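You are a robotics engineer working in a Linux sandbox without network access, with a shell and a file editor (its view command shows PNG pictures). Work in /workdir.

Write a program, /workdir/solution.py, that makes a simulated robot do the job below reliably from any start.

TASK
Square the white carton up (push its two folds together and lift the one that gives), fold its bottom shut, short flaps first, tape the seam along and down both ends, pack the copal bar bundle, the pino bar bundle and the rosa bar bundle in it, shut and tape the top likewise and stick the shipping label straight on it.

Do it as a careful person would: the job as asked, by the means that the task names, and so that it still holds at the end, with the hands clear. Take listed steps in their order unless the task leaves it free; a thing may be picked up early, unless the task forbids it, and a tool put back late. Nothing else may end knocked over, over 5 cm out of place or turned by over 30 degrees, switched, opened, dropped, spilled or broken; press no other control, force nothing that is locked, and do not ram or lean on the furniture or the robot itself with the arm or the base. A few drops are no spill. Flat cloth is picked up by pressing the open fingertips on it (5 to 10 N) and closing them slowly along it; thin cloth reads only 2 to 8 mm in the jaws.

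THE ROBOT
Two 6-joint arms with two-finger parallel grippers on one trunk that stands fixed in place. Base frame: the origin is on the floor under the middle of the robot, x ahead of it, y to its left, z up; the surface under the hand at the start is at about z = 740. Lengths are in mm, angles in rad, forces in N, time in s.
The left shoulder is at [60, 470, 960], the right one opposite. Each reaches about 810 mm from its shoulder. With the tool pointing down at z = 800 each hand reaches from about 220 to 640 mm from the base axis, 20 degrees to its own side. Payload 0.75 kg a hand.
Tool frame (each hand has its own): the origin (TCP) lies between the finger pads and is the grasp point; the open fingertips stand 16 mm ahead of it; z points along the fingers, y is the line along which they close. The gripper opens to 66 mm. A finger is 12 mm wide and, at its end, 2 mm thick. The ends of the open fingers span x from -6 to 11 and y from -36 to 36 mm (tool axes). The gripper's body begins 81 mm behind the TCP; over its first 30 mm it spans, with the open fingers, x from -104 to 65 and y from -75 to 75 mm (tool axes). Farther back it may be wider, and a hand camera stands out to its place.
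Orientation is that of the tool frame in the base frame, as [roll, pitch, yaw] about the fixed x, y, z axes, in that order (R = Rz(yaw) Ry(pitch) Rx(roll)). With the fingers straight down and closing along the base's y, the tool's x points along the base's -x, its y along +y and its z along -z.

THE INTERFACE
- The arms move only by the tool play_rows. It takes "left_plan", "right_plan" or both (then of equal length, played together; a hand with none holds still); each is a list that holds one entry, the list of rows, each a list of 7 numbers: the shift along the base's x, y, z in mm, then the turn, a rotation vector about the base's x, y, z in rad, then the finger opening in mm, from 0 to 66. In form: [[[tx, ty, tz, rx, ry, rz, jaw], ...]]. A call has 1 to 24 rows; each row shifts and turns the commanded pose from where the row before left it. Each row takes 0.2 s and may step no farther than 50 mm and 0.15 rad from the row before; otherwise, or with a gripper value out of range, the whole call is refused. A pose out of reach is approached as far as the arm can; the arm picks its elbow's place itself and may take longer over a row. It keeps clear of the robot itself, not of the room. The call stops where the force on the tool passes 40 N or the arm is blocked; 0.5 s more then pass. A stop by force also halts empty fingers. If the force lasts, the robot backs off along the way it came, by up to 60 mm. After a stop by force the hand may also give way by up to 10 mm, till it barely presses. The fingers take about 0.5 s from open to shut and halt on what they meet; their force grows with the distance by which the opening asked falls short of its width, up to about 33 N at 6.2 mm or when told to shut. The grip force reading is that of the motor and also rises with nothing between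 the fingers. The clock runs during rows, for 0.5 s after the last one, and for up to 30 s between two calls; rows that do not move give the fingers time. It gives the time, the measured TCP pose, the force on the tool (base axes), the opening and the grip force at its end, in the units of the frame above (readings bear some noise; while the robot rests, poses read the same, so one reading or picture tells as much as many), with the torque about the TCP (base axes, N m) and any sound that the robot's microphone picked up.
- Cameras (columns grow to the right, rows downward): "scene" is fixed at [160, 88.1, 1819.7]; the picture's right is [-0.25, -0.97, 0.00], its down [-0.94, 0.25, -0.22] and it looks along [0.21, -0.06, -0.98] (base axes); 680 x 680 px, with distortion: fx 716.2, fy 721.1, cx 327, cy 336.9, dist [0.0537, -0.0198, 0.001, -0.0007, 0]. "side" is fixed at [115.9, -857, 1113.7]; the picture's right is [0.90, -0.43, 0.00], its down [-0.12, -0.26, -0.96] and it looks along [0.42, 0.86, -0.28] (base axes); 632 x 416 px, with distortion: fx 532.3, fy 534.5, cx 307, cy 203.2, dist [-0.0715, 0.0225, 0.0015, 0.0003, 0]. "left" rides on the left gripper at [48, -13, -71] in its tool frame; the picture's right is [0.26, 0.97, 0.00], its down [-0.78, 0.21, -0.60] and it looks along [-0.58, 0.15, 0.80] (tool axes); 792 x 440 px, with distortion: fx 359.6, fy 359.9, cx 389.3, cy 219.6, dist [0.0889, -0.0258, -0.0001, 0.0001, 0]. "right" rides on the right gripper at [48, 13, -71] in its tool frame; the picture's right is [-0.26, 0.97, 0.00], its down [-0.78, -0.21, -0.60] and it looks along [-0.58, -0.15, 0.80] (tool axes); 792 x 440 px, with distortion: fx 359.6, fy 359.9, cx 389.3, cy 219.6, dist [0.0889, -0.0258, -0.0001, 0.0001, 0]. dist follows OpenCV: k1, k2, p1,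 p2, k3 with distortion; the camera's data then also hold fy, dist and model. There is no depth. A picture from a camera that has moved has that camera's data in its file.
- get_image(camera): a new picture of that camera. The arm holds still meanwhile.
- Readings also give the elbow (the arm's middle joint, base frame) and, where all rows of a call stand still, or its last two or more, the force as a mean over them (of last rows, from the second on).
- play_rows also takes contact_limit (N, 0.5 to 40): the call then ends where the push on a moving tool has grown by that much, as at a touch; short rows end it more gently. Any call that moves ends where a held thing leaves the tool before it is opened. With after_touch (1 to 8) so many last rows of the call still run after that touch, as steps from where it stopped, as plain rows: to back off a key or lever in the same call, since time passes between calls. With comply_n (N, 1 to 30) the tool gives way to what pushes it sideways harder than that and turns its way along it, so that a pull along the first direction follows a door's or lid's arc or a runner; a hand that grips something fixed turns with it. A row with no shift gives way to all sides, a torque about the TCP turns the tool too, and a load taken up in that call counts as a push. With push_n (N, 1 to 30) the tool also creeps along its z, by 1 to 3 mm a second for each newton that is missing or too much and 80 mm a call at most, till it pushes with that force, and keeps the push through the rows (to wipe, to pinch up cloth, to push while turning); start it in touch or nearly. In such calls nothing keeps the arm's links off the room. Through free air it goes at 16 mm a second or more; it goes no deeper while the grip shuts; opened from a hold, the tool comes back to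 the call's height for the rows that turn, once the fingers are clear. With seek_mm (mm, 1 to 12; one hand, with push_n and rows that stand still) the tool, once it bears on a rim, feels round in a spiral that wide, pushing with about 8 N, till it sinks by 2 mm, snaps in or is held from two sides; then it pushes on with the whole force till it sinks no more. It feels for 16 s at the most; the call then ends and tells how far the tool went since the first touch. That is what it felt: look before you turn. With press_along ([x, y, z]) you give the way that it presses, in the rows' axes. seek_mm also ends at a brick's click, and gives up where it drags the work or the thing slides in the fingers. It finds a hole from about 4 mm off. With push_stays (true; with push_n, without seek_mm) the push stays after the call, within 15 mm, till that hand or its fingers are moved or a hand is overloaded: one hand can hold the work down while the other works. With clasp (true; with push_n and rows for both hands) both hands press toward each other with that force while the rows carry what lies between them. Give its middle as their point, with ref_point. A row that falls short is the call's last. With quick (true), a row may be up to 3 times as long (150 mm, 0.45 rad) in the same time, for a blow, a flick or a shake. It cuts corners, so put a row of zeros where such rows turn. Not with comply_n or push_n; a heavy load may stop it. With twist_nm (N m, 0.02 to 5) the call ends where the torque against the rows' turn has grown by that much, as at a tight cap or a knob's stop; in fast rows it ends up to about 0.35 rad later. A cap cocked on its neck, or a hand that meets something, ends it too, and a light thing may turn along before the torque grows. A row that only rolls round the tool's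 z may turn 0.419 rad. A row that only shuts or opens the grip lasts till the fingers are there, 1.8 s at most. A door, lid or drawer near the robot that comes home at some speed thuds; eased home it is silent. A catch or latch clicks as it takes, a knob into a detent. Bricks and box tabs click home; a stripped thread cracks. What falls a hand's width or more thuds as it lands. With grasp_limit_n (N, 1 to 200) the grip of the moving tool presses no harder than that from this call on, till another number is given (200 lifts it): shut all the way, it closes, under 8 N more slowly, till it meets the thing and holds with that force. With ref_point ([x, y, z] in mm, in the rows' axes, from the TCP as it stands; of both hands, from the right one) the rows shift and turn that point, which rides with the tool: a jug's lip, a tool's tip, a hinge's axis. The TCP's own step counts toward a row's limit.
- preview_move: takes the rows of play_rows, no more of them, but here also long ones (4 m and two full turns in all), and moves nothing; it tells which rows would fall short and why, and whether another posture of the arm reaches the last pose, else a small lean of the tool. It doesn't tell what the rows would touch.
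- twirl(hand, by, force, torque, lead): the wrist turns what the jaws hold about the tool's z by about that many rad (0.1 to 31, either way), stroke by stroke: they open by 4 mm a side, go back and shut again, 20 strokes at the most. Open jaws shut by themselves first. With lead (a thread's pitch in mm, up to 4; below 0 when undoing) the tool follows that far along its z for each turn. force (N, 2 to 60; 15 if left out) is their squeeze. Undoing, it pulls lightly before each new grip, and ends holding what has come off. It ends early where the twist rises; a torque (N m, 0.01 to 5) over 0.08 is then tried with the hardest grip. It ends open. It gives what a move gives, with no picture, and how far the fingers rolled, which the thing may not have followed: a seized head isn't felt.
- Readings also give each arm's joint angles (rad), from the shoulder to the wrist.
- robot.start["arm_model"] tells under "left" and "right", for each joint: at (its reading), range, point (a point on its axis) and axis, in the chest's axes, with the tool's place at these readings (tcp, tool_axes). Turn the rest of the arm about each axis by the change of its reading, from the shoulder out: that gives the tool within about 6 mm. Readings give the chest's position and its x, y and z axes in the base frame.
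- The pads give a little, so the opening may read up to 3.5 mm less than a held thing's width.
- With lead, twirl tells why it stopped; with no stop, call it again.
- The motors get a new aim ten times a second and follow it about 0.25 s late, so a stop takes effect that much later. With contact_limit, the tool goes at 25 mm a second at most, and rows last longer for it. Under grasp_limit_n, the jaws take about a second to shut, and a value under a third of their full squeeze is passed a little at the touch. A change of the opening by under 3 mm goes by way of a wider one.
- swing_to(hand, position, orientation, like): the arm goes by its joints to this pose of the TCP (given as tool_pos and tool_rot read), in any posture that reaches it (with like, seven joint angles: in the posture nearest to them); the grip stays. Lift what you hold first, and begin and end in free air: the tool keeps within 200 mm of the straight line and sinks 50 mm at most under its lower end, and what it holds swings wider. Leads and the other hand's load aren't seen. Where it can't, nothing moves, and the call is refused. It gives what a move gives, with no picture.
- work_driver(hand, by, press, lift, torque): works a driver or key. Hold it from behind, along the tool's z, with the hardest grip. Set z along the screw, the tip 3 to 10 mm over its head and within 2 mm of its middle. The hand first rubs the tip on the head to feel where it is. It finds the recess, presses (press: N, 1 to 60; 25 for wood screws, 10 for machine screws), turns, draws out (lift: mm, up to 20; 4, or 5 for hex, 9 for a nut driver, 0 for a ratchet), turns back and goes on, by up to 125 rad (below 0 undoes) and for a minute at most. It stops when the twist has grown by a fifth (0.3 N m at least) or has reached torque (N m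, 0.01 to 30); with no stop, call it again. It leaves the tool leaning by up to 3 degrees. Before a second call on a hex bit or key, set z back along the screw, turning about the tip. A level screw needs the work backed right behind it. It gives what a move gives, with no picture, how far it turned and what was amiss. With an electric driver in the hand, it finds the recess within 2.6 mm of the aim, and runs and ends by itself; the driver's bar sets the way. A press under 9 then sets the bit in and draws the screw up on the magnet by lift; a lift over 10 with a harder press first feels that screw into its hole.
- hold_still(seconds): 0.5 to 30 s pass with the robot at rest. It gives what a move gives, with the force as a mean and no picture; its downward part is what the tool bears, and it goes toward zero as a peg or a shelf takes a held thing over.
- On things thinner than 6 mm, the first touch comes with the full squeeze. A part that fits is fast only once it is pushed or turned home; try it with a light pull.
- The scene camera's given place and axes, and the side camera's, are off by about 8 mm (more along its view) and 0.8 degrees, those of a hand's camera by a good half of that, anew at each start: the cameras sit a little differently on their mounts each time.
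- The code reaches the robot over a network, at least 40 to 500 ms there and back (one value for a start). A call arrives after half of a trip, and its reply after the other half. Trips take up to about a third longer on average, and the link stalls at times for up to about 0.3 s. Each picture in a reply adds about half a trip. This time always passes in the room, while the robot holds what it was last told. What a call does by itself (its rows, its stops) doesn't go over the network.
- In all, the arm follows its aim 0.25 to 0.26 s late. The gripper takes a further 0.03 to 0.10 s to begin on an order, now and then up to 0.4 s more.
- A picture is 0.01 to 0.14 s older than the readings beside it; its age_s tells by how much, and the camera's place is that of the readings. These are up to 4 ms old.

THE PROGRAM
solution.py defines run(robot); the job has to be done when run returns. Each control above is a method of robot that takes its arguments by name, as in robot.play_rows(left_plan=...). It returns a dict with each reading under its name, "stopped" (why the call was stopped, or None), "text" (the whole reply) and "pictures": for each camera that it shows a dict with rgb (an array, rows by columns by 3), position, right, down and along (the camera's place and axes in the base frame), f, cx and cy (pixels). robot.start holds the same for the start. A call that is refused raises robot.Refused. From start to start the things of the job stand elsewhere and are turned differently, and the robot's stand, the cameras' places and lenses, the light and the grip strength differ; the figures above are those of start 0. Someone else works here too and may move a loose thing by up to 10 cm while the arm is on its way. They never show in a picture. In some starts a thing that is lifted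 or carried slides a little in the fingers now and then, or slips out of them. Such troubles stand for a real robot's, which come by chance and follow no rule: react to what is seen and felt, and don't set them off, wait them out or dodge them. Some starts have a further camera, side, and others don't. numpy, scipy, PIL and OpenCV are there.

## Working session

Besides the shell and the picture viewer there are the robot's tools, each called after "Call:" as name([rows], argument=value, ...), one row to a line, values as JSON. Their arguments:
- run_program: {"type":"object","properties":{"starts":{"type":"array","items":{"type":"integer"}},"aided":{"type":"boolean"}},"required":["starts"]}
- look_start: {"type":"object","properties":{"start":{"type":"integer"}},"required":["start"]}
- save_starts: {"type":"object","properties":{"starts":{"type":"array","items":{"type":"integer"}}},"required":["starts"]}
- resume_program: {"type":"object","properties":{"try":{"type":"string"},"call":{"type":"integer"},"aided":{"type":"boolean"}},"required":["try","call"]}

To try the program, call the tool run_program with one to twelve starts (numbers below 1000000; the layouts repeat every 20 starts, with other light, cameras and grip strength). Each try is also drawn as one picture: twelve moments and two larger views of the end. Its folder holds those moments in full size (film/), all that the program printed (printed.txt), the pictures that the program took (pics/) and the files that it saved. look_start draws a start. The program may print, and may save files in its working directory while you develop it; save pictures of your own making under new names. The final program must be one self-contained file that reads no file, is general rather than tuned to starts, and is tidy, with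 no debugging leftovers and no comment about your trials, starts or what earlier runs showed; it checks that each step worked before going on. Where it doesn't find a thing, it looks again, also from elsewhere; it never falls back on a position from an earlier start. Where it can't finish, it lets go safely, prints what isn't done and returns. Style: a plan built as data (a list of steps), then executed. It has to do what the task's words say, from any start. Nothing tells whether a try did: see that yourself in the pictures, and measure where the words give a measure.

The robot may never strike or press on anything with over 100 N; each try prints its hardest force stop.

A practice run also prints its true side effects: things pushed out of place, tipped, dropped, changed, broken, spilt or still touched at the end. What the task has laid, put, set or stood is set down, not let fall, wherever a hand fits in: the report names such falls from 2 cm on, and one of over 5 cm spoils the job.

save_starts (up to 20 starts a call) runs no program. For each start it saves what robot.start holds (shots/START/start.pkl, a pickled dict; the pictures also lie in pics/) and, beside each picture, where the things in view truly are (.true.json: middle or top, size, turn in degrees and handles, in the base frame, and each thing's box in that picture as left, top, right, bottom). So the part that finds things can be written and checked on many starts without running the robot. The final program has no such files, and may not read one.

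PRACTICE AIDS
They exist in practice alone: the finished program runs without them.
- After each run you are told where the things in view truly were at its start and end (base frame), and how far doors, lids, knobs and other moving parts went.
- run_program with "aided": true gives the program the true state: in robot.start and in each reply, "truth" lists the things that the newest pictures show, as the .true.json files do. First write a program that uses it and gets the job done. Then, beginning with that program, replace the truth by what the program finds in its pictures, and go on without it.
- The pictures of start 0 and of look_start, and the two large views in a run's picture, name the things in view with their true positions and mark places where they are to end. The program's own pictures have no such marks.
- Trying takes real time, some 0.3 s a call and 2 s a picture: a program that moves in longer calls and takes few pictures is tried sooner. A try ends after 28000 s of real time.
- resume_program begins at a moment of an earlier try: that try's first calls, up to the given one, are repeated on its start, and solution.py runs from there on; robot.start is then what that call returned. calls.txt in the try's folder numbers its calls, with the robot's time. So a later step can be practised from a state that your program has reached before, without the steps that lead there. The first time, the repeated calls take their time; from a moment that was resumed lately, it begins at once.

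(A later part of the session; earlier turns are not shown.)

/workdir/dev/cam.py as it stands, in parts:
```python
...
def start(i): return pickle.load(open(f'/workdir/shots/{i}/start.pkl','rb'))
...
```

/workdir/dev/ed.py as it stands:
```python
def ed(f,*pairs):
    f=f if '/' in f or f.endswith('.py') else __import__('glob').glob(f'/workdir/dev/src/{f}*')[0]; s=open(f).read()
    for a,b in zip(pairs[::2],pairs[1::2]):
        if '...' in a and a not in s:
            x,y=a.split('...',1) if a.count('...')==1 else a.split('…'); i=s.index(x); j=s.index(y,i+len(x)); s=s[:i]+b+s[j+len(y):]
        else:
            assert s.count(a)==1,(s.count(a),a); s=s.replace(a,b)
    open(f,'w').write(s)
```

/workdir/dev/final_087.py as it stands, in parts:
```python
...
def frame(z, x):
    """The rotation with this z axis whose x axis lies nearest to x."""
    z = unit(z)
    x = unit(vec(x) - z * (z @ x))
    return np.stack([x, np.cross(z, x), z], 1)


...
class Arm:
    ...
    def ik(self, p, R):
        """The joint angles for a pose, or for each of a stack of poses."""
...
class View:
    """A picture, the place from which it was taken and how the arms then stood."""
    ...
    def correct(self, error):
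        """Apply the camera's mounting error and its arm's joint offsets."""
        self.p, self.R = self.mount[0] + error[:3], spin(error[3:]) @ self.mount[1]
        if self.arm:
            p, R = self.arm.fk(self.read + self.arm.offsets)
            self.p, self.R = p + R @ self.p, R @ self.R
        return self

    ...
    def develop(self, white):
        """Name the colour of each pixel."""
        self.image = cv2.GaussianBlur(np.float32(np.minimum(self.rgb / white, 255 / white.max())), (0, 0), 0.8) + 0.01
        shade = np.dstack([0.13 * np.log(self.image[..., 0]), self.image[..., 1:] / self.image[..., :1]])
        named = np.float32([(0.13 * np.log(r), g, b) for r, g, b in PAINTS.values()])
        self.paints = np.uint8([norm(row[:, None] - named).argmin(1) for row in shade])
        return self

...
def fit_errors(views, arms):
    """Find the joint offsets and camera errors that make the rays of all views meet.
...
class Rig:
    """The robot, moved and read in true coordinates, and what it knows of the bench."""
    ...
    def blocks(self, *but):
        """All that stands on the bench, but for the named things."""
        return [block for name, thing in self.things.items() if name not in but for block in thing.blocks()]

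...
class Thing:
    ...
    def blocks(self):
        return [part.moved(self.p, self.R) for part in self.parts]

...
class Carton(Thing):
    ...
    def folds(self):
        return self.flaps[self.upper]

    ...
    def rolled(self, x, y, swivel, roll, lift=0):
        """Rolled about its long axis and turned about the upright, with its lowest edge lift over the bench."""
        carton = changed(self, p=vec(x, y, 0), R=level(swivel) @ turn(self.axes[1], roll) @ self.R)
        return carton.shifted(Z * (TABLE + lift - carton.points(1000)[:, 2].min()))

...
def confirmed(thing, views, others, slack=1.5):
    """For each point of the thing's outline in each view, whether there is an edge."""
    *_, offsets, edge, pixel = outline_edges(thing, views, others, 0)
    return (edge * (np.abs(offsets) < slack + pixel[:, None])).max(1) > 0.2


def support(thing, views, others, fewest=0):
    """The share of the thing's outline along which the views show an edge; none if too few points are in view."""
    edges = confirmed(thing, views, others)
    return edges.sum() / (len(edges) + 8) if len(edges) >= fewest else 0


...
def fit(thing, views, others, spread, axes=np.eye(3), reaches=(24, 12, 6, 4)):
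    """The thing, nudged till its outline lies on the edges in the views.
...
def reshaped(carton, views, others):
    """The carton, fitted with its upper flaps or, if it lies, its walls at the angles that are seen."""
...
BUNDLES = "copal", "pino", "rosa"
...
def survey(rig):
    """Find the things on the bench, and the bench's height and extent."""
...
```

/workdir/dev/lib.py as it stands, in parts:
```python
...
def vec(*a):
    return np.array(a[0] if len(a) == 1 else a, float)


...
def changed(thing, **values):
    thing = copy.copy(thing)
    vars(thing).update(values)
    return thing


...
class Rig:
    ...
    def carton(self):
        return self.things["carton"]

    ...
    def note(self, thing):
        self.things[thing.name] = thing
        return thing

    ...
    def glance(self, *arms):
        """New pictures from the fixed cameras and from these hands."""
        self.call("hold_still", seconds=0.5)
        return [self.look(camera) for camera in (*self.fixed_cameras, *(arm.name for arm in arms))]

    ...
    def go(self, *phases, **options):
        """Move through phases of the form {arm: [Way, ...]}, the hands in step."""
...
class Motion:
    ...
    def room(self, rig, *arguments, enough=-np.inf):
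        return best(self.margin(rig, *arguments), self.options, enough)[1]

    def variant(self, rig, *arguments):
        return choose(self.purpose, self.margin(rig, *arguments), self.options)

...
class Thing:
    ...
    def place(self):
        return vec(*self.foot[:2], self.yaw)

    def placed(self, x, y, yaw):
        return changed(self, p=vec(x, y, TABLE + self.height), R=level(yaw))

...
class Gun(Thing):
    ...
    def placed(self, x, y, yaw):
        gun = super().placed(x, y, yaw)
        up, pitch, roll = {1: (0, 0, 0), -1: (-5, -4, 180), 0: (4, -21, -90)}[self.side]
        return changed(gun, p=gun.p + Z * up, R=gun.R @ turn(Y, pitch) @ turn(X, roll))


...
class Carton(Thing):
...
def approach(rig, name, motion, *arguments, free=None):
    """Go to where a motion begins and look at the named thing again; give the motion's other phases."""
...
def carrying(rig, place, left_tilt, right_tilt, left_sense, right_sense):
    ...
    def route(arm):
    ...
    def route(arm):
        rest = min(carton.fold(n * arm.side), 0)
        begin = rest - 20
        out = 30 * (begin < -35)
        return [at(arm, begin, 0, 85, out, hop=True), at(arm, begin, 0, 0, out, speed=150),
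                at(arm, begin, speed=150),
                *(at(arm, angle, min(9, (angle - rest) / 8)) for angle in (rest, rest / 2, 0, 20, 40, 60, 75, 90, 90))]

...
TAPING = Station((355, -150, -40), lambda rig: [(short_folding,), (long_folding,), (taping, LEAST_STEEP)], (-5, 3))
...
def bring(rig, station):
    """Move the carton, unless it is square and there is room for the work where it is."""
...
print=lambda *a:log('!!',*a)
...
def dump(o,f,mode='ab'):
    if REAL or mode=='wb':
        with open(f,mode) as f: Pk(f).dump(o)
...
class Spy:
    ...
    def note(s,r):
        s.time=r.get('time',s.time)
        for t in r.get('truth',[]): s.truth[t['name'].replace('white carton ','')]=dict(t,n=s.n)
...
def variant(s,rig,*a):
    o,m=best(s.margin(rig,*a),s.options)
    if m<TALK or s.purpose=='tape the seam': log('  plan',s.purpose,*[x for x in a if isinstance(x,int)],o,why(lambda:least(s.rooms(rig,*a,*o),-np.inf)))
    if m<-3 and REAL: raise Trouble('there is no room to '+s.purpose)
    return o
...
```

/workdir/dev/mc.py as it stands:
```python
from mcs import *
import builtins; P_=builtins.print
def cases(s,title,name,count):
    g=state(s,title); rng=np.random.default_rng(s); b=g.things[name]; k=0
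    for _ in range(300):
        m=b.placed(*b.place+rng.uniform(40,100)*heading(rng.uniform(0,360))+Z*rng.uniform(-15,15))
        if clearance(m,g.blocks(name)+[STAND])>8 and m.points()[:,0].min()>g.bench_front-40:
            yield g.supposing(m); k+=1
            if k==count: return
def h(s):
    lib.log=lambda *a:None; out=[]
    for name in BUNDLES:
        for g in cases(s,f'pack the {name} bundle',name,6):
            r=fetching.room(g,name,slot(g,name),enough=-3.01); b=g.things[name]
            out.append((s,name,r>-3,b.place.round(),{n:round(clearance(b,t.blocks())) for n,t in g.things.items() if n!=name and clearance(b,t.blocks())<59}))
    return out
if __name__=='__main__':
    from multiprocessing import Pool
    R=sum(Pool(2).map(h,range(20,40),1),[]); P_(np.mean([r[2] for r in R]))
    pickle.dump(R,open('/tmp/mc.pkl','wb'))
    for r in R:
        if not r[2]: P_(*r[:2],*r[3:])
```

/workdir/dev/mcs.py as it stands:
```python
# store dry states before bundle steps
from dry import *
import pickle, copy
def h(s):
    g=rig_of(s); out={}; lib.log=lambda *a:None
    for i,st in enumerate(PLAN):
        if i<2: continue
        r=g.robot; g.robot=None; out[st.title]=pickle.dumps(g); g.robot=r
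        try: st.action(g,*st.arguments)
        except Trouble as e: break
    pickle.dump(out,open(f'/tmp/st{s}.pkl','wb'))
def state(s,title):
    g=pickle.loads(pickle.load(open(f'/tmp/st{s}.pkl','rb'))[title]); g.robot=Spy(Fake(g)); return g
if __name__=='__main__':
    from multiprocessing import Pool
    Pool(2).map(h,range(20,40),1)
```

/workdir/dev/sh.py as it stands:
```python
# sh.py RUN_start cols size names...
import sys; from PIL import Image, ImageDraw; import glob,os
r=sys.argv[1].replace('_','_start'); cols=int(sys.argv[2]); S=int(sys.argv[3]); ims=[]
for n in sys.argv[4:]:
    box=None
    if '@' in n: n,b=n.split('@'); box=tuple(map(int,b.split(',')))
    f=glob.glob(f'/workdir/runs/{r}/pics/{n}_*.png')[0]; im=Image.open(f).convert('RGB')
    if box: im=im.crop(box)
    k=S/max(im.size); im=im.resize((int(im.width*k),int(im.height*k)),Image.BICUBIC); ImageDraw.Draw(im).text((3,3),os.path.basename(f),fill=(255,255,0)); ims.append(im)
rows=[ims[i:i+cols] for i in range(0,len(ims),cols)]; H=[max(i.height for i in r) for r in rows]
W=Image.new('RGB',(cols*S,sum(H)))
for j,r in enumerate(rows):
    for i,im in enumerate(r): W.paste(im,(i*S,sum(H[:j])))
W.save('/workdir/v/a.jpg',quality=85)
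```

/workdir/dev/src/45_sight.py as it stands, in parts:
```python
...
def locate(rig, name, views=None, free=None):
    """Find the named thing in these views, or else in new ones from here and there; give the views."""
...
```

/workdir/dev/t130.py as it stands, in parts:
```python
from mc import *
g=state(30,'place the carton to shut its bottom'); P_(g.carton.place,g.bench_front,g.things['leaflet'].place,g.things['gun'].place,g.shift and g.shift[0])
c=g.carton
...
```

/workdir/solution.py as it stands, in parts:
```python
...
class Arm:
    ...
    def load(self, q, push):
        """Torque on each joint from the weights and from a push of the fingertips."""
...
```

View /workdir/v/a.jpg

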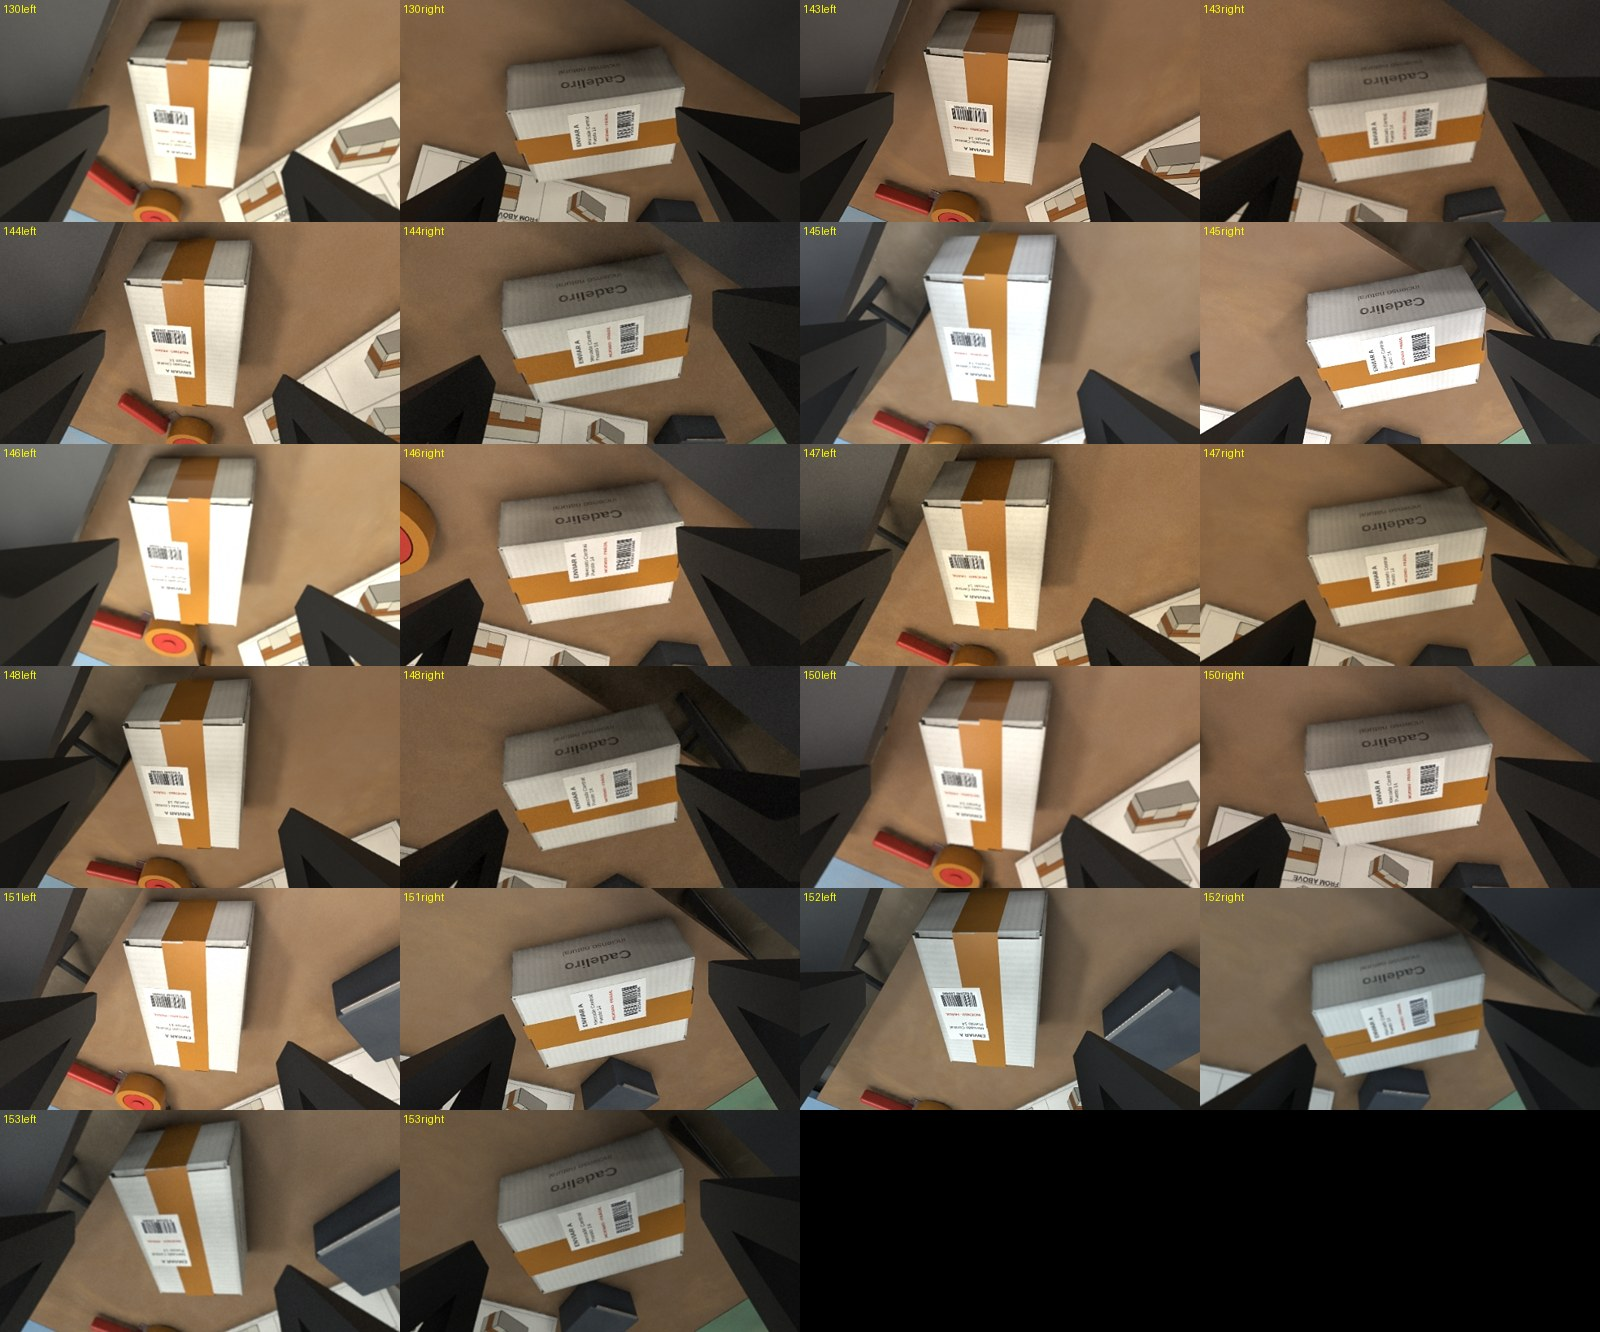

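```bash
cd /workdir/dev; export OMP_NUM_THREADS=1; tail -32 ../runs/087_start149/calls.txt | tr '\n' ';'; echo; cat dry.py | head -70; cat > t1.py <<'E'
from mc import *
import lib,time,traceback
lib.log=lambda *a:None
for pl in ((363,-141,-43),(368,-143,-43),(358,-138,-43),(372,-145,-43)):
    g=state(29,'place the carton to shut its bottom'); g.note(changed(g.carton,opened=86.7).placed(*pl)); t=time.time()
    try: bring(g,TAPING); P_(pl,'ok',g.carton.place.round(),round(time.time()-t))
    except Trouble as e: P_(pl,e); P_(''.join(traceback.format_exc().splitlines(True)[-14::2]))
E
timeout 300 python3 t1.py 2>&1 | tail -32
```

```text
298 652.4 s get_image;299 656.0 s play_rows;300 658.2 s play_rows;301 661.7 s play_rows;302 665.2 s play_rows;303 666.3 s hold_still;304 666.5 s get_image;305 666.8 s get_image;306 667.0 s get_image;307 667.3 s get_image;308 702.9 s play_rows;309 706.7 s play_rows;310 707.8 s hold_still;311 708.0 s get_image;312 708.3 s get_image;313 708.6 s get_image;314 708.9 s get_image;315 715.8 s play_rows;316 716.9 s hold_still;317 717.0 s get_image;318 717.4 s get_image;319 717.6 s get_image;320 717.9 s get_image;321 721.4 s play_rows;322 723.6 s play_rows;323 727.1 s play_rows;324 730.6 s play_rows;325 731.7 s hold_still;326 731.9 s get_image;327 732.2 s get_image;328 732.5 s get_image;329 732.7 s get_image;
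# dry.py [layouts]: kinematic dry run of the whole plan
import lib; from lib import *
import sys
class Fake:
    class Refused(Exception): pass
    def __init__(s,g): s.g=g; s.start={}; s.t=0
    def out(s,t):
        s.t+=t; r=dict(time=s.t,stopped=None)
        for a in s.g.arms:
            p,R=a.fk(a.ik(*a.goal)-a.offsets); fs=[f.name for f in traceback.extract_stack()]; w=33 if 'move_bundle' in fs else 21 if a.side<0 and ('take_gun' in fs or a.carried[0]) else 0
            r.update({a.name+'_tool_pos':p-s.g.origin,a.name+'_tool_rot':Rotation.from_matrix(R).as_euler('xyz'),a.name+'_gripper_width':max(a.jaw,w),a.name+'_wrist_force':[0,0,0],'heard':'rip'})
        return r
    def play_rows(s,**k): return s.out(len((k.get('left_plan') or k['right_plan'])[0])*.2+.8)
    def swing_to(s,**k): return s.out(3)
    def hold_still(s,seconds): return s.out(seconds+.3)
DevRig.look=lambda s,c:None; DevRig.true=lambda *a:None
def _loc(g,name,views=None,free=None):
    if not views: overview(g,g.things[name].p,0,free)
lib.band_offset=lambda *a:0; lib.shows_tape=lambda *a:not {'turn_over','stick_label'}&{f.name for f in traceback.extract_stack()}; lib.locate=_loc; lib.grip_on=lambda g,a,n,grip,*r:grip; lib.evidence=lambda v,p,*a:np.ones(p.shape[:-1])
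def rig_of(s):
    g=loads(f'/workdir/dev/surveys/{s}.pkl')[0]; g.robot=Spy(Fake(g)); return g
def f(s,upto=99):
    g=rig_of(s); O=[]; t0=time.time()
    for i,st in enumerate(PLAN[:upto]):
        if i<2: continue
        lib.log=lambda *a:O.append(f'{i}:'+' '.join(map(str,a)).strip().replace('choose ',''))
        try: st.action(g,*st.arguments)
        except Trouble as e: O.append(f'{i} TROUBLE {e}'); break
    log(f'*{s} sim{g.robot.time:.0f} cpu{time.time()-t0:.0f}',' | '.join(O)); return g
if __name__=='__main__':
    from multiprocessing import Pool
    def h(s): f(s,int(os.environ.get('UPTO',99)))
    Pool(2).map(h,[int(a) for a in sys.argv[1:]] or range(20,40),1)
(363, -141, -43) ok [ 337. -168.  -46.] 9
(368, -143, -43) ok [ 337. -168.  -46.] 9
(358, -138, -43) ok [ 337. -168.  -46.] 8
(372, -145, -43) ok [ 337. -168.  -46.] 9
```

```bash
cd /workdir/dev; cmp ../solution.py final_087.py && echo same; export OMP_NUM_THREADS=1; cd ..; ls runs/087_start149/pics | tail -26 | grep json | tr '\n' ' '; python3 - <<'E'
import json,numpy as np,glob
for side,s in (('left',1),('right',-1)):
  for f in sorted(glob.glob(f'runs/087_start149/pics/*_{side}.json'))[-6:]:
    j=json.load(open(f)); C=np.array([j['right'],j['down'],j['along']]).T
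    M=np.array([[0.26*s,0.97,0],[-0.78,0.21*s,-0.6],[-0.58,0.15*s,0.8]]).T
    R=C@np.linalg.inv(M); z=R[:,2]
    print(f[-14:],(np.array(j['position'])-R@[48,-13*s,-71]).round(),np.degrees(np.arctan2(z[1],z[0])).round(),np.degrees(np.arccos(min(1,-z[2]))).round(),R[:,0].round(2))
E
grep -v -E "get_image" runs/087_start149/calls.txt | tail -75 | tr '\n' ';' | sed 's/ s play_rows/p/g; s/ s hold_still/H/g'
```

```text
same
336_right.json 341_scene.json 342_side.json 343_left.json 344_right.json 347_scene.json 348_side.json 349_left.json 350_right.json 356_scene.json 357_side.json 358_left.json 359_right.json /320_left.json [ 319.  -40. 1026.] -141.0 45.0 [-0.49 -0.5   0.71]
/326_left.json [ 276.   54. 1065.] -79.0 22.0 [-0.44  0.82 -0.35]
/335_left.json [ 272.   51. 1064.] -79.0 22.0 [-0.46  0.81 -0.35]
/343_left.json [ 317.  -39. 1024.] -141.0 45.0 [-0.49 -0.5   0.7 ]
/349_left.json [ 275.   53. 1067.] -78.0 21.0 [-0.44  0.82 -0.35]
/358_left.json [ 276.   55. 1066.] -79.0 22.0 [-0.46  0.81 -0.35]
321_right.json [ 424. -226. 1027.] -22.0 1.0 [0.66 0.74 0.01]
327_right.json [ 217. -294. 1067.] 59.0 24.0 [-0.53 -0.74 -0.4 ]
336_right.json [ 219. -294. 1068.] 59.0 25.0 [-0.53 -0.74 -0.41]
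344_right.json [ 423. -226. 1027.] -16.0 1.0 [0.66 0.74 0.02]
350_right.json [ 217. -292. 1067.] 58.0 24.0 [-0.53 -0.74 -0.4 ]
359_right.json [ 218. -294. 1066.] 59.0 24.0 [-0.53 -0.74 -0.41]
171 258.1p;172 264.5p;173 269.4p;174 274.9p;175 277.1p;176 278.3H;181 315.0p;182 318.4p;183 319.6H;188 322.4p;189 325.4p;190 331.1p;191 332.3p;192 337.8p;193 338.9H;198 375.5p;199 379.5p;200 380.6H;205 388.6p;206 389.7H;211 394.3p;212 396.6p;213 400.1p;214 403.5p;215 404.7H;220 439.8p;221 443.7p;222 444.8H;227 452.8p;228 453.9H;233 458.4p;234 460.7p;235 464.2p;236 467.7p;237 468.8H;242 505.6p;243 509.4p;244 510.5H;249 518.5p;250 519.6H;255 524.2p;256 526.4p;257 529.9p;258 533.5p;259 534.6H;264 571.2p;265 575.1p;266 576.2H;271 584.5p;272 585.6H;277 590.2p;278 592.5p;279 595.9p;280 599.4p;281 600.6H;286 637.1p;287 641.1p;288 642.3H;293 650.2p;294 651.4H;299 656.0p;300 658.2p;301 661.7p;302 665.2p;303 666.3H;308 702.9p;309 706.7p;310 707.8H;315 715.8p;316 716.9H;321 721.4p;322 723.6p;323 727.1p;324 730.6p;325 731.7H;
```

```bash
cd /workdir/dev; export OMP_NUM_THREADS=1; cat > t1.py <<'E'
from mc import *
import lib,time,traceback
lib.log=lambda *a:None
rng=np.random.default_rng(0); bad=0; n=0; t0=time.time()
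while time.time()-t0<100:
    g=state(29,'place the carton to shut its bottom'); pl=vec(363,-141,-43)+rng.normal(size=3)*(8,8,1.5)
    g.note(changed(g.carton,opened=rng.uniform(85,88)).placed(*pl))
    to=vec(337,-168,-46)+vec(rng.choice([0,18]),rng.choice([0,18,-18]),rng.choice([0,6,-6]))
    if carrying.room(g,to)<-3: continue
    n+=1; v=carrying.variant(g,to)
    try: g.go(*approach(g,'carton',carrying,to))
    except Trouble as e: bad+=1; P_(pl.round(),to,v,e,[f.name for f in traceback.extract_tb(e.__traceback__)])
P_(bad,n)
E
timeout 300 python3 t1.py 2>&1 | tail -12
```

```text
0 122
```

```bash
cd /workdir/dev; export OMP_NUM_THREADS=1; sed -n 95,232p src/45_sight.py; grep -n "approach(" src/*.py | wc -l; grep -n "def stride" -A4 src/*.py
```

```text
    *_, offsets, edge, pixel = outline_edges(thing, views, others, 0)
    return (edge * (np.abs(offsets) < slack + pixel[:, None])).max(1) > 0.2


def support(thing, views, others, fewest=0):
    """The share of the thing's outline along which the views show an edge; none if too few points are in view."""
    edges = confirmed(thing, views, others)
    return edges.sum() / (len(edges) + 8) if len(edges) >= fewest else 0


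def likeliest(things, views, others):
    """The one of the things whose outline explains the most edges and misses the fewest."""
    return max(things, key=lambda thing: (confirmed(thing, views, others, 3) - 0.5).sum())


def fit(thing, views, others, spread, axes=np.eye(3), reaches=(24, 12, 6, 4)):
    """The thing, nudged till its outline lies on the edges in the views.

    spread tells how far its shift (3), turn (3) and shape (5) may be off.
    """
    spread = np.pad(vec(spread), (0, 11 - len(spread)))
    freedoms = np.diag(spread)[spread > 0]
    x = np.zeros(len(freedoms))
    for reach in reaches:
        index, local, out, offsets, edge, pixel = outline_edges(thing.nudged(x @ freedoms, axes), views, others, reach)
        here, *moved = (on_parts(thing.nudged(y @ freedoms, axes).blocks(), index, local)
                        for y in (x, *(x + 0.01 * np.eye(len(x)))))
        J = np.stack([((points - here) * out).sum(1) / 0.01 for points in moved], 1)
        dx = 0 * x
        for blur in reach * np.geomspace(0.6, 0.25, 8):
            variance = blur**2 + 0.5 * pixel**2
            odds = edge * np.exp(-(offsets - (J @ dx)[:, None]) ** 2 / (2 * variance[:, None])) + 1e-9
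            weight = 0.3 * odds.sum(1) / (odds.sum(1) + 0.6) / variance
            found = (odds * offsets).sum(1) / odds.sum(1)
            dx = np.linalg.solve(J.T @ (J * weight[:, None]) + np.eye(len(x)), J.T @ (weight * found) - x)
        x += dx
    return thing.nudged(x @ freedoms, axes)


FLAP_ANGLES = np.arange(-70, 96, 1.5)


def flutes(carton, wall, views, others):
    """How clearly the views show the striped cut edge of an upper flap, for each angle that it may have."""
    parts = carton.blocks()
    flap = parts.pop(4 + 4 * carton.upper + wall)
    middles = vec([carton.on_flap(-parts[wall].R[:, 2], angle, FLAP)[0] for angle in FLAP_ANGLES])
    points, total = middles[:, None] + np.outer(spaced(flap.half[0] - 3, 1), flap.R[:, 0]), 0
    for view in views:
        shade = np.log(view.colours(points)[..., 0])
        before, here, after = shade[:, :-8], shade[:, 4:-4], shade[:, 8:]   # the flutes are 8 mm apart
        stripes = np.abs(here - (before + after) / 2) - np.abs(after - before)
        total += np.sqrt(np.maximum((stripes * view.shows(points[:, 4:-4], others + parts)).mean(1), 0))
    return ndimage.gaussian_filter1d(total, 0.7)


def reshaped(carton, views, others):
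    """The carton, fitted with its upper flaps or, if it lies, its walls at the angles that are seen."""
    if carton.stands:
        for wall in 0, 2, 1, 3:
            clearness = flutes(carton, wall, views, others)
            if clearness.max() > 0.2:
                carton = carton.folded(wall, FLAP_ANGLES[clearness.argmax()])
        return fit(carton, views, others, carton.spread)
    share = support(carton, views, others)
    if share > 0.75:
        return carton
    other = likeliest([changed(carton, opened=angle) for angle in range(2, 105, 3)], views, others)
    other = fit(other, views, others, other.spread)
    return other if support(other, views, others) > share + 0.08 else carton


def recognise(guesses, views, others, doubted=0):
    """The first guess that fits the views, fitted; the first few are doubted, unless they fit very well."""
    found, most = None, 0.52
    for count, guess in enumerate(guesses):
        thing = fit(guess, views, others, guess.spread)
        if isinstance(thing, Carton) and (count == 0 or support(thing, views, others) > 0.3):
            thing = reshaped(thing, views, others)
        share = support(thing, views, others, 35 if count else 0)
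        if share > most:
            found, most = thing, share + 0.03
        if found and (share > 0.8 or count >= doubted):
            break
    return found


@Motion("look at the bench", (210, 270, 150, 340, 430, 550, 60, -100), (1070, 1020), (0, -40, 40, -90))
def viewing(rig, arm, target, swivel, distance, height, roll):
    p = vec(*(target - level(swivel * arm.side) @ arm.toward(target) * distance)[:2], height)
    yield {arm: [Way(p, gaze(arm, p, target, roll), 66, hop=True)]}


def gaze(arm, p, target, roll):
    """The tool rotation at p that shows the target in the hand's camera, beside the fingers."""
    R = frame(target - p, -Z) @ turn(Z, roll * arm.side)
    return R @ frame(vec(-0.35, 0.09 * arm.side, 0.93), X).T


def overview(rig, target, swivel=0, free=None):
    """Pictures of a place from the fixed cameras and from the free hands, which go to see it."""
    arms = free or rig.arms
    rig.go({arm: viewing.plan(rig, arm, target, swivel)[0][arm] for arm in arms})
    return rig.glance(*arms)


def locate(rig, name, views=None, free=None):
    """Find the named thing in these views, or else in new ones from here and there; give the views."""
    def looks():
        if views:
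            yield views, 120
        gathered = []
        for shift, swivel, within in (0, 0, 160), (-120, -30, 2000), (80, 25, 2000):
            newest = overview(rig, thing.foot + vec(shift, 0, min(thing.p[2] - TABLE, 115)), swivel, free)
            gathered += newest
            yield gathered, within
        yield newest, within   # it may have moved meanwhile

    thing, others = rig.things[name], rig.blocks(name)
    for some, within in looks():
        for state in dict.fromkeys((thing, rig.last_seen.get(name, thing))):
            searches = [sightings(guise, some, others, within) for guise in state.guises()]
            guesses = itertools.chain([state], itertools.chain.from_iterable(zip(*searches)))
            found = recognise(guesses, some, others, len(searches))
            if found:
                rig.last_seen[name] = rig.note(found)
                return some
    raise Trouble(f"the {name} is not to be seen")


def grip_on(rig, arm, name, grip, spread, views):
    """How the hand truly holds the named thing, which it should have in that grip; None if that is not seen."""
    thing, others = rig.things[name].held(arm.tip, arm.pose[1], grip), rig.blocks(name)
    thing = fit(thing, views, others, spread, thing.R)
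    return thing.grip(arm.tip, arm.pose[1]) if support(thing, views, others) > 0.33 else None



12
src/00_head.py:94:def stride(a, b):
src/00_head.py-95-    """How far two poses lie apart, with a turn counted by the way that the wrist goes."""
src/00_head.py-96-    return max(norm(b[0] - a[0]), 220 * norm(rotvec(b[1] @ a[1].T)))
src/00_head.py-97-
src/00_head.py-98-
```

```bash
cd /workdir; export OMP_NUM_THREADS=1; python3 dev/sh.py 087_149 2 600 341 342 343 344 2>&1 | tail -3
```

```text
(no output)
```

View /workdir/v/a.jpg

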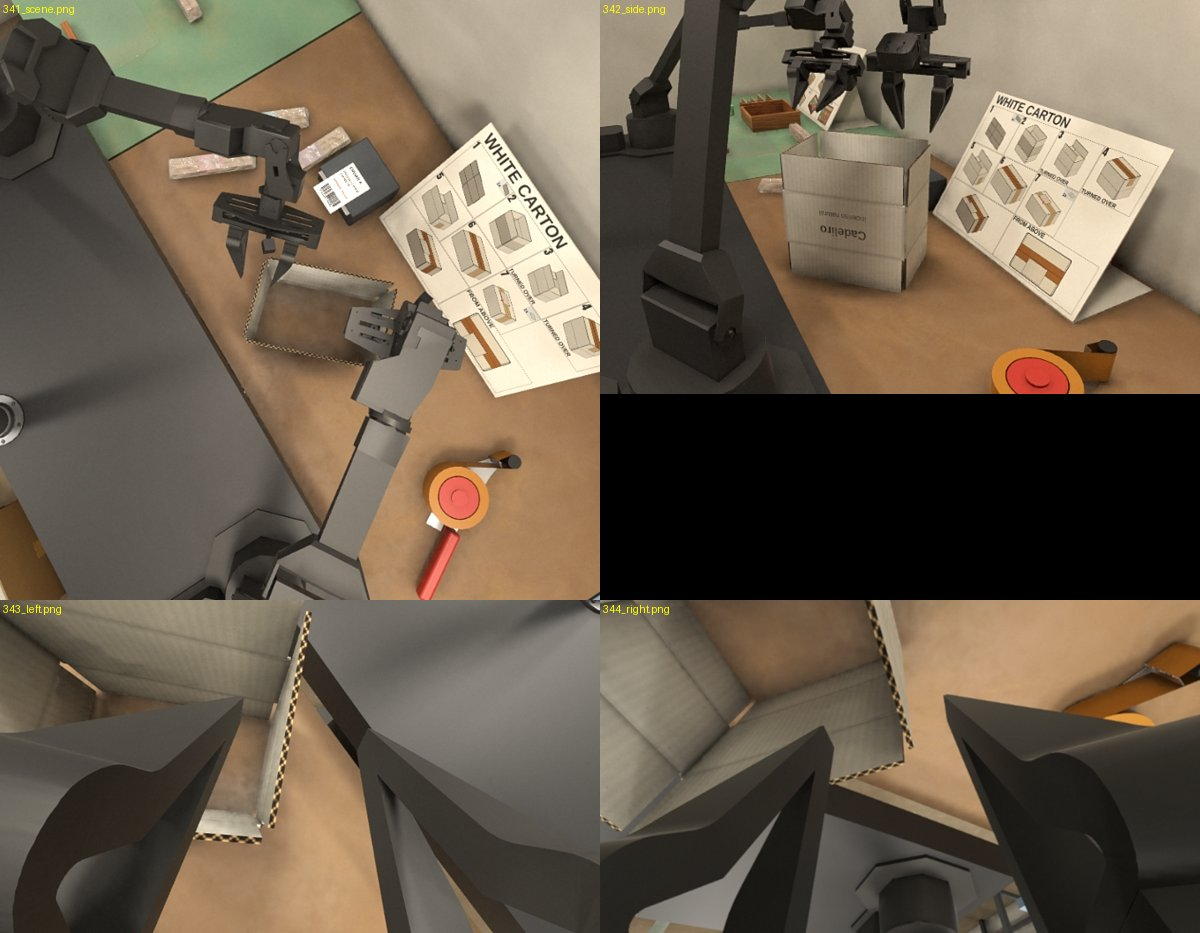

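```bash
cd /workdir/dev; export OMP_NUM_THREADS=1; python3 - <<'E'
from ed import ed
ed('50','''        locate(rig, name, rig.glance(*first), free)
''','''        views = rig.glance(*first)
        stayed = locate(rig, name, views, free) is views
''','''            rig.go({arm: [changed(route[-1], hop=False)] for arm, route in first.items()})
''','''            rig.go({arm: [changed(route[-1], hop=False)] for arm, route in first.items()} if stayed else first)
''')
E
./mk.py; sed -n 1,169p src/20_cam.py; sed -n 55,95p src/45_sight.py; ls ../runs/087_start149/pics | grep json | head -30 | tr '\n' ' '; cat ../runs/087_start149/pics/343_left.json; cat ../runs/087_start149/pics/342_side.json
```

```text
23 19:03
# ---------------------------------------------------------------- cameras

PAINTS = {   # red, green over red and blue over red, where white card is (1, 1, 1)
    "card": (0.8, 1, 1), "bench": (0.52, 0.81, 0.65), "wrap": (0.68, 0.915, 0.85),
    "copal": (0.78, 1.08, 1.13), "pino": (0.8, 0.95, 1.035), "rosa": (0.83, 0.9, 0.945),
    "slate": (0.3, 1.07, 1.17), "black": (0.2, 1, 1.02), "red": (0.6, 0.4, 0.36),
    "tape": (0.55, 0.65, 0.33), "green": (0.5, 1.35, 1.15), "blue": (0.55, 1.2, 1.55),
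    "floor": (0.24, 0.89, 0.74)}


class View:
    """A picture, the place from which it was taken and how the arms then stood."""

    def __init__(self, name, picture, arms, origin):
        self.name = name
        self.arm = next((arm for arm in arms if arm.name == name), None)
        self.postures = {arm: (arm.read, arm.width) for arm in arms}
        self.rgb = np.ascontiguousarray(picture["rgb"], np.uint8)
        self.K = vec([picture["f"], 0, picture["cx"]],
                     [0, picture.get("fy", picture["f"]), picture["cy"]], [0, 0, 1])
        self.dist = vec(picture.get("dist", [0] * 5))
        self.p = origin + picture["position"]
        self.R = frame(picture["along"], picture["right"])
        self.mount = self.p, self.R
        if self.arm:
            self.read = self.arm.read
            p, R = self.arm.fk(self.read)
            self.mount = R.T @ (self.p - p), R.T @ self.R

    def correct(self, error):
        """Apply the camera's mounting error and its arm's joint offsets."""
        self.p, self.R = self.mount[0] + error[:3], spin(error[3:]) @ self.mount[1]
        if self.arm:
            p, R = self.arm.fk(self.read + self.arm.offsets)
            self.p, self.R = p + R @ self.p, R @ self.R
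        return self

    def bearings(self, pixels):
        n = cv2.undistortPoints(vec(pixels).reshape(-1, 1, 2), self.K, self.dist)[:, 0]
        return unit(np.c_[n, np.ones(len(n))])

    def project(self, points):
        c = (points - self.p) @ self.R
        depth = np.maximum(c[..., 2], 1e-3)
        x, y = c[..., 0] / depth, c[..., 1] / depth
        k1, k2, p1, p2, k3 = self.dist
        r2 = np.minimum(x * x + y * y, 2.5)
        s = 1 + r2 * (k1 + r2 * (k2 + r2 * k3)) + 2 * np.clip(p1 * y + p2 * x, -0.1, 0.1)
        return np.stack([x * s + p2 * r2, y * s + p1 * r2], -1) * self.K.diagonal()[:2] + self.K[:2, 2]

    def develop(self, white):
        """Name the colour of each pixel."""
        self.image = cv2.GaussianBlur(np.float32(np.minimum(self.rgb / white, 255 / white.max())), (0, 0), 0.8) + 0.01
        shade = np.dstack([0.13 * np.log(self.image[..., 0]), self.image[..., 1:] / self.image[..., :1]])
        named = np.float32([(0.13 * np.log(r), g, b) for r, g, b in PAINTS.values()])
        self.paints = np.uint8([norm(row[:, None] - named).argmin(1) for row in shade])
        return self

    def arm_depth(self):
        """How far off an arm is in the way, for each square of 8 pixels."""
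        rows, columns = np.mgrid[4:self.rgb.shape[0] + 4:8, 4:self.rgb.shape[1] + 4:8]
        rays = self.bearings(np.dstack([columns, rows])) @ self.R.T
        body = np.concatenate([whole_arm(arm, *posture) for arm, posture in self.postures.items()])
        offset, radius = body[:, :3] - self.p, body[:, 3] + 0.012 * norm(body[:, :3] - self.p)
        along = rays @ offset.T
        hit = (along > 0) & (norm(offset) > radius + 8) & (norm(offset) ** 2 - along**2 < radius**2)
        return np.where(hit, along, np.inf).min(1).reshape(rows.shape)

    def pixels(self, points):
        return np.clip(self.project(points), 0, vec(self.rgb.shape[1::-1]) - 1).T[::-1]

    def colours(self, points):
        pixels = self.pixels(points)
        return vec([ndimage.map_coordinates(self.image[..., k], pixels, order=1) for k in range(3)]).T

    def painted(self, points, paints):
        """Whether the picture shows each point in one of the named colours."""
        row, column = np.rint(self.pixels(points)).astype(int)
        return np.isin(list(PAINTS), paints.split())[self.paints[row, column]].T

    def shows(self, points, screens=()):
        """Whether each point is in the picture, with neither the robot nor a screen before it."""
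        row, column = self.pixels(points).astype(int)
        height, width, _ = self.rgb.shape
        depth, rays = norm(points - self.p), unit(points - self.p)
        seen = ((row > 3) & (row < height - 4) & (column > 3) & (column < width - 4)).T
        seen &= (rays @ self.R[:, 2] > 0.5) & (self.arm_depth[row // 8, column // 8].T > depth)
        for block in (STAND, *screens):
            seen[seen] = block.depth(self.p, rays[seen]) > depth[seen]
        return seen


def features(view):
    """Bearings and descriptors of the strongest features; they are sought tile by tile, to save memory."""
    grey = cv2.cvtColor(view.rgb, cv2.COLOR_RGB2GRAY)
    grey = cv2.resize(grey, None, fx=2, fy=2, interpolation=cv2.INTER_CUBIC)
    sift, found, tile, rim = cv2.SIFT_create(contrastThreshold=0.015), [], 576, 64
    for row, column in itertools.product(*(range(0, size, tile) for size in grey.shape)):
        top, left = max(row - rim, 0), max(column - rim, 0)
        keys, looks = sift.detectAndCompute(grey[top:row + tile + rim, left:column + tile + rim], None)
        for i, key in enumerate(keys):
            x, y = key.pt[0] + left, key.pt[1] + top
            if 0 <= x - column < tile and 0 <= y - row < tile:
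                found.append((key.response, (x, y), looks[i]))
    if len(found) < 20:
        return None
    _, pixels, looks = zip(*sorted(found, key=lambda feature: -feature[0])[:1500])
    looks = np.array(looks)
    return view.bearings(vec(pixels) / 2 - 0.375), np.sqrt(looks / looks.sum(1, keepdims=True))


def shared_rays(a, b):
    """Bearings of the features that two pictures have in common."""
    score = a[1] @ b[1].T
    best = score.argmax(1)
    second, first = np.partition(score, -2, axis=1)[:, -2:].T
    keep = (1 - first < 0.56 * (1 - second)) & (score.argmax(0)[best] == np.arange(len(best)))
    ra, rb = a[0][keep], b[0][best[keep]]
    if len(ra) < 15:
        return None
    _, agree = cv2.findEssentialMat(ra[:, :2] / ra[:, 2:], rb[:, :2] / rb[:, 2:], np.eye(3),
                                    cv2.RANSAC, 0.99, 1 / 400)
    if agree is None or np.count_nonzero(agree) < 14:
        return None
    pick = np.flatnonzero(agree)
    pick = pick[::len(pick) // 60 + 1]
    return ra[pick], rb[pick]


def fit_errors(views, arms):
    """Find the joint offsets and camera errors that make the rays of all views meet.

    Sets the arms' offsets; gives the errors by camera and the median miss in rad.
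    """
    found = [features(v) for v in views]
    pairs = [(i, j, shared_rays(found[i], found[j]))
             for i, j in itertools.combinations(range(len(views)), 2) if found[i] and found[j]]
    pairs = [(np.full(len(r[0]), i), np.full(len(r[0]), j), *r) for i, j, r in pairs if r]
    if len(pairs) < len(views):
        raise Trouble("the pictures have too little in common")
    i, j, ra, rb = (np.concatenate(column) for column in zip(*pairs))
    names = sorted({v.name for v in views})
    joint_spread = vec(20, 5, 5, 40, 40, 40) / 1000

    def errors(x):
        for arm, z in zip(arms, x.reshape(-1, 6)):
            arm.offsets = z * joint_spread
        on_hand = [arm.name for arm in arms]
        return {n: z * np.repeat([3, 0.006] if n in on_hand else [10, 0.012], 3)
                for n, z in zip(names, x.reshape(-1, 6)[len(arms):])}

    def misses(x):
        e = errors(x)
        p = vec([v.correct(e[v.name]).p for v in views])
        R = vec([v.R for v in views])
        a, b = np.einsum("nij,nj->ni", R[i], ra), np.einsum("nij,nj->ni", R[j], rb)
        na, nb = np.cross(p[j] - p[i], a), np.cross(p[j] - p[i], b)
        return (na * b).sum(1) / np.hypot(norm(na), norm(nb))

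    x = np.zeros(6 * (len(arms) + len(names)))
    for scale in (0.06, 0.02, 0.008, 0.003, 0.0015, 0.001, 0.001, 0.001):
        r = misses(x)
        J = np.stack([(misses(x + 1e-4 * e) - r) / 1e-4 for e in np.eye(len(x))], 1)
        w = 0.1 / (scale**2 + r**2)
        x -= np.linalg.solve(J.T @ (J * w[:, None]) + np.eye(len(x)), J.T @ (r * w) + x)
    return errors(x), float(np.median(np.abs(misses(x))))



    Gives for each point its part, its place in that part, the direction across the outline,
    the offsets that were looked at, how much like an edge each is, and the size of a pixel.
    """
    rows = vec([[i, *row] for i, part in enumerate(parts) for row in part.outline((view.p - part.p) @ part.R)])
    index, local = rows[:, 0].astype(int), rows[:, 1:4]
    points = on_parts(parts, index, local)
    out = unit(np.cross(on_parts(parts, index, local + rows[:, 4:]) - points, points - view.p))
    out *= np.sign(((points - on_parts(parts, index, 0 * local)) * out).sum(1))[:, None]
    depth, rays = norm(points - view.p), unit(points + 2.5 * out - view.p)
    seen = view.shows(points, others)
    for i, part in enumerate(parts):
        alike = vec([15 if other.paints == part.paints else -8 for other in parts])
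        seen &= (index == i) | (part.depth(view.p, rays) > depth + alike[index])
    index, local, points, out, pixel = (a[seen] for a in (index, local, points, out, depth / view.K[0, 0]))
    step = np.maximum(0.8 * pixel, reach / 22)
    offsets = np.outer(step, np.arange(-24, 25))
    line = points[:, None] + offsets[..., None] * out[:, None]
    colour, own = view.colours(line), view.painted(line, "")
    for paints in {part.paints for part in parts}:
        some = np.isin(index, [i for i, part in enumerate(parts) if part.paints == paints])
        own[some] = view.painted(line[some], paints)
    change = norm(colour[:, 4:-2] - colour[:, 2:-4]) + 1e-6
    peak = (change / ndimage.maximum_filter1d(change, 7, axis=1)) ** 6
    edge = peak * change**2 / (change**2 + 0.08**2) * own[:, :-6] * np.where(own[:, 6:], 0.4, 1)
    return index, local, out, offsets[:, 3:-3], edge, pixel


def on_parts(parts, index, local):
    p, R = vec([part.p for part in parts]), vec([part.R for part in parts])
    return p[index] + np.einsum("nij,nj->ni", R[index], local)


def outline_edges(thing, views, others, reach):
    parts = thing.blocks()
    return [np.concatenate(column) for column in zip(*(outline_profiles(parts, v, others, reach) for v in views))]


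def confirmed(thing, views, others, slack=1.5):
    """For each point of the thing's outline in each view, whether there is an edge."""
    *_, offsets, edge, pixel = outline_edges(thing, views, others, 0)
000_left.json 000_right.json 000_scene.json 000_side.json 006_left.json 007_right.json 011_left.json 012_right.json 017_left.json 019_right.json 025_left.json 026_right.json 030_left.json 031_right.json 035_left.json 036_right.json 040_scene.json 041_side.json 042_left.json 044_right.json 045_side.json 048_scene.json 049_side.json 052_scene.json 053_side.json 054_left.json 059_scene.json 060_side.json 061_left.json 065_scene.json {"position": [341.5, -41.0, 1107.4], "right": [-0.7774, 0.5847, 0.2321], "down": [0.5749, 0.8101, -0.1151], "along": [-0.2553, 0.0439, -0.9658], "f": 359.6, "cx": 389.3, "cy": 219.6, "fy": 359.9, "dist": [0.0889, -0.0258, -0.0001, 0.0001, 0], "model": "radial", "age_s": 0.102}{"position": [59.9, -855.3, 1232.3], "right": [0.8924, -0.4512, 0.0], "down": [-0.188, -0.3718, -0.9091], "along": [0.4102, 0.8113, -0.4167], "f": 513.3, "cx": 307.0, "cy": 203.2, "fy": 515.4, "dist": [-0.0715, 0.0225, 0.0015, 0.0003, 0], "model": "radial", "age_s": 0.093}
```

```bash
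cd /workdir/dev; export OMP_NUM_THREADS=1; cat > rp.py <<'E'
# rebuild the rig of a final run from its pictures
import sys,glob,json,os,pickle,importlib.util,numpy as np
from PIL import Image
spec=importlib.util.spec_from_file_location('S','/workdir/dev/final_087.py'); S=importlib.util.module_from_spec(spec); sys.modules['S']=S; spec.loader.exec_module(S)
from S import *
st=pickle.load(open(sorted(glob.glob('/workdir/shots/*/start.pkl'))[0],'rb')); MT={}
for a in 'left','right':
    c=st['pictures'][a]; R=Rotation.from_euler('xyz',st[a+'_tool_rot']).as_matrix()
    MT[a]=R.T@(vec(c['position'])-st[a+'_tool_pos']),R.T@frame(c['along'],c['right'])
def groups(run):
    fs=sorted(glob.glob(f'/workdir/runs/{run}/pics/*.json'),key=lambda f:int(os.path.basename(f).split('_')[0]))
    return [(int(os.path.basename(f).split('_')[0]),os.path.basename(f)[:-5].split('_')[1],f) for f in fs if not os.path.basename(f).startswith('000')]
def look(g,some,width=66):
    for n,c,f in some:
        if c in MT:
            j=json.load(open(f)); R=frame(j['along'],j['right'])@MT[c][1].T; arm=getattr(g,c)
            arm.read=arm.ik(g.origin+j['position']-R@MT[c][0],R); arm.width=width
    out=[]
    for n,c,f in some:
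        j=json.load(open(f)); j['rgb']=np.array(Image.open(f[:-5]+'.png').convert('RGB'))
        v=View(c,j,g.arms,g.origin).correct(g.camera_errors.get(c,np.zeros(6))); out.append(v.develop(g.whites[c]) if g.whites else v)
    return out
def rebuild(run):
    G=groups(run); R=type('R',(),dict(start=st)); g=Rig(R); side=any(c=='side' for _,c,_ in G); g.fixed_cameras=['scene']+['side']*side
    for i in range(0,12,2): g.album+=look(g,G[i:i+2])
    k=13+side; rest=look(g,G[12:k+2]); g.album+=rest[:-2]
    g.camera_errors,miss=fit_errors(g.album,g.arms); it=iter(G[k:])
    g.look=lambda c:look(g,[next(it)])[0]
    survey(g); del g.look; g.robot=None
    return g,G
if __name__=='__main__':
    g,G=rebuild(sys.argv[1]); pickle.dump((g,G),open('/tmp/rp.pkl','wb')); print({n:t.place.round() for n,t in g.things.items()},{k:v.round(3) for k,v in g.camera_errors.items()},g.whites)
E
time python3 rp.py 087_start149; cat > t2.py <<'E'
from rp import *
g,G=pickle.load(open('/tmp/rp.pkl','rb'))
for b in BUNDLES: del g.things[b]
c=changed(g.carton,opened=87).rolled(0,0,180,-90).placed(363,-141,-43); others=g.blocks('carton')
for a,b,w in ((333,336,66),(341,344,44),(347,350,66)):
    V=look(g,[x for x in G if a<=x[0]<=b],w)
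    d=reshaped(fit(c,V,others,c.spread),V,others)
    if a==333: c=d
    print(a,d.place.round(1),round(d.opened,1),d.folds.round(),round(support(d,V,others),2),[(v.name,int(confirmed(d,[v],others).sum()),len(confirmed(d,[v],others))) for v in V],round(support(c,V,others),2))
E
python3 t2.py
```

```text
{'gun': array([ 311., -643.,   29.]), 'feeder': array([580.,  34.,  -0.]), 'carton': array([ 373., -214.,  -60.]), 'leaflet': array([ 686., -253.,   -1.]), 'copal': array([373., -33.,   8.]), 'pino': array([299.,  34.,  -2.]), 'rosa': array([338., 176., -31.])} {'left': array([-1.440e+00, -1.932e+00,  3.339e+00, -5.000e-03, -5.000e-03,
        1.000e-03]), 'right': array([-8.370e-01,  2.138e+00, -5.250e-01, -6.000e-03, -8.000e-03,
        1.000e-03]), 'scene': array([-1.850e-01, -6.685e+00,  1.391e+01, -6.000e-03,  1.000e-03,
       -1.400e-02]), 'side': array([-8.441e+00, -3.258e+00,  4.612e+00,  1.000e-03, -6.000e-03,
       -2.000e-02])} {'left': array([319.29824561, 308.69565217, 272.72727273]), 'right': array([250.87719298, 236.95652174, 212.12121212]), 'scene': array([294.73684211, 280.43478261, 250.68870523]), 'side': array([260.52631579, 239.13043478, 203.85674931])}
333 [ 364.6 -146.7  -44.8] 86.8 [ 1.  1. -1. -1.] 0.57 [('scene', 102, 443), ('side', 178, 206), ('left', 173, 216), ('right', 134, 151)] 0.57
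341 [ 364.6 -149.   -44.1] 86.4 [ 1.  1. -0. -1.] 0.51 [('scene', 61, 301), ('side', 191, 206), ('left', 59, 146), ('right', 85, 122)] 0.41
347 [ 364.5 -146.7  -44.8] 86.7 [-0.  1. -1. -1.] 0.57 [('scene', 99, 443), ('side', 175, 205), ('left', 178, 216), ('right', 133, 153)] 0.58
real	0m31.625s
user	0m31.021s
sys	0m0.829s
```

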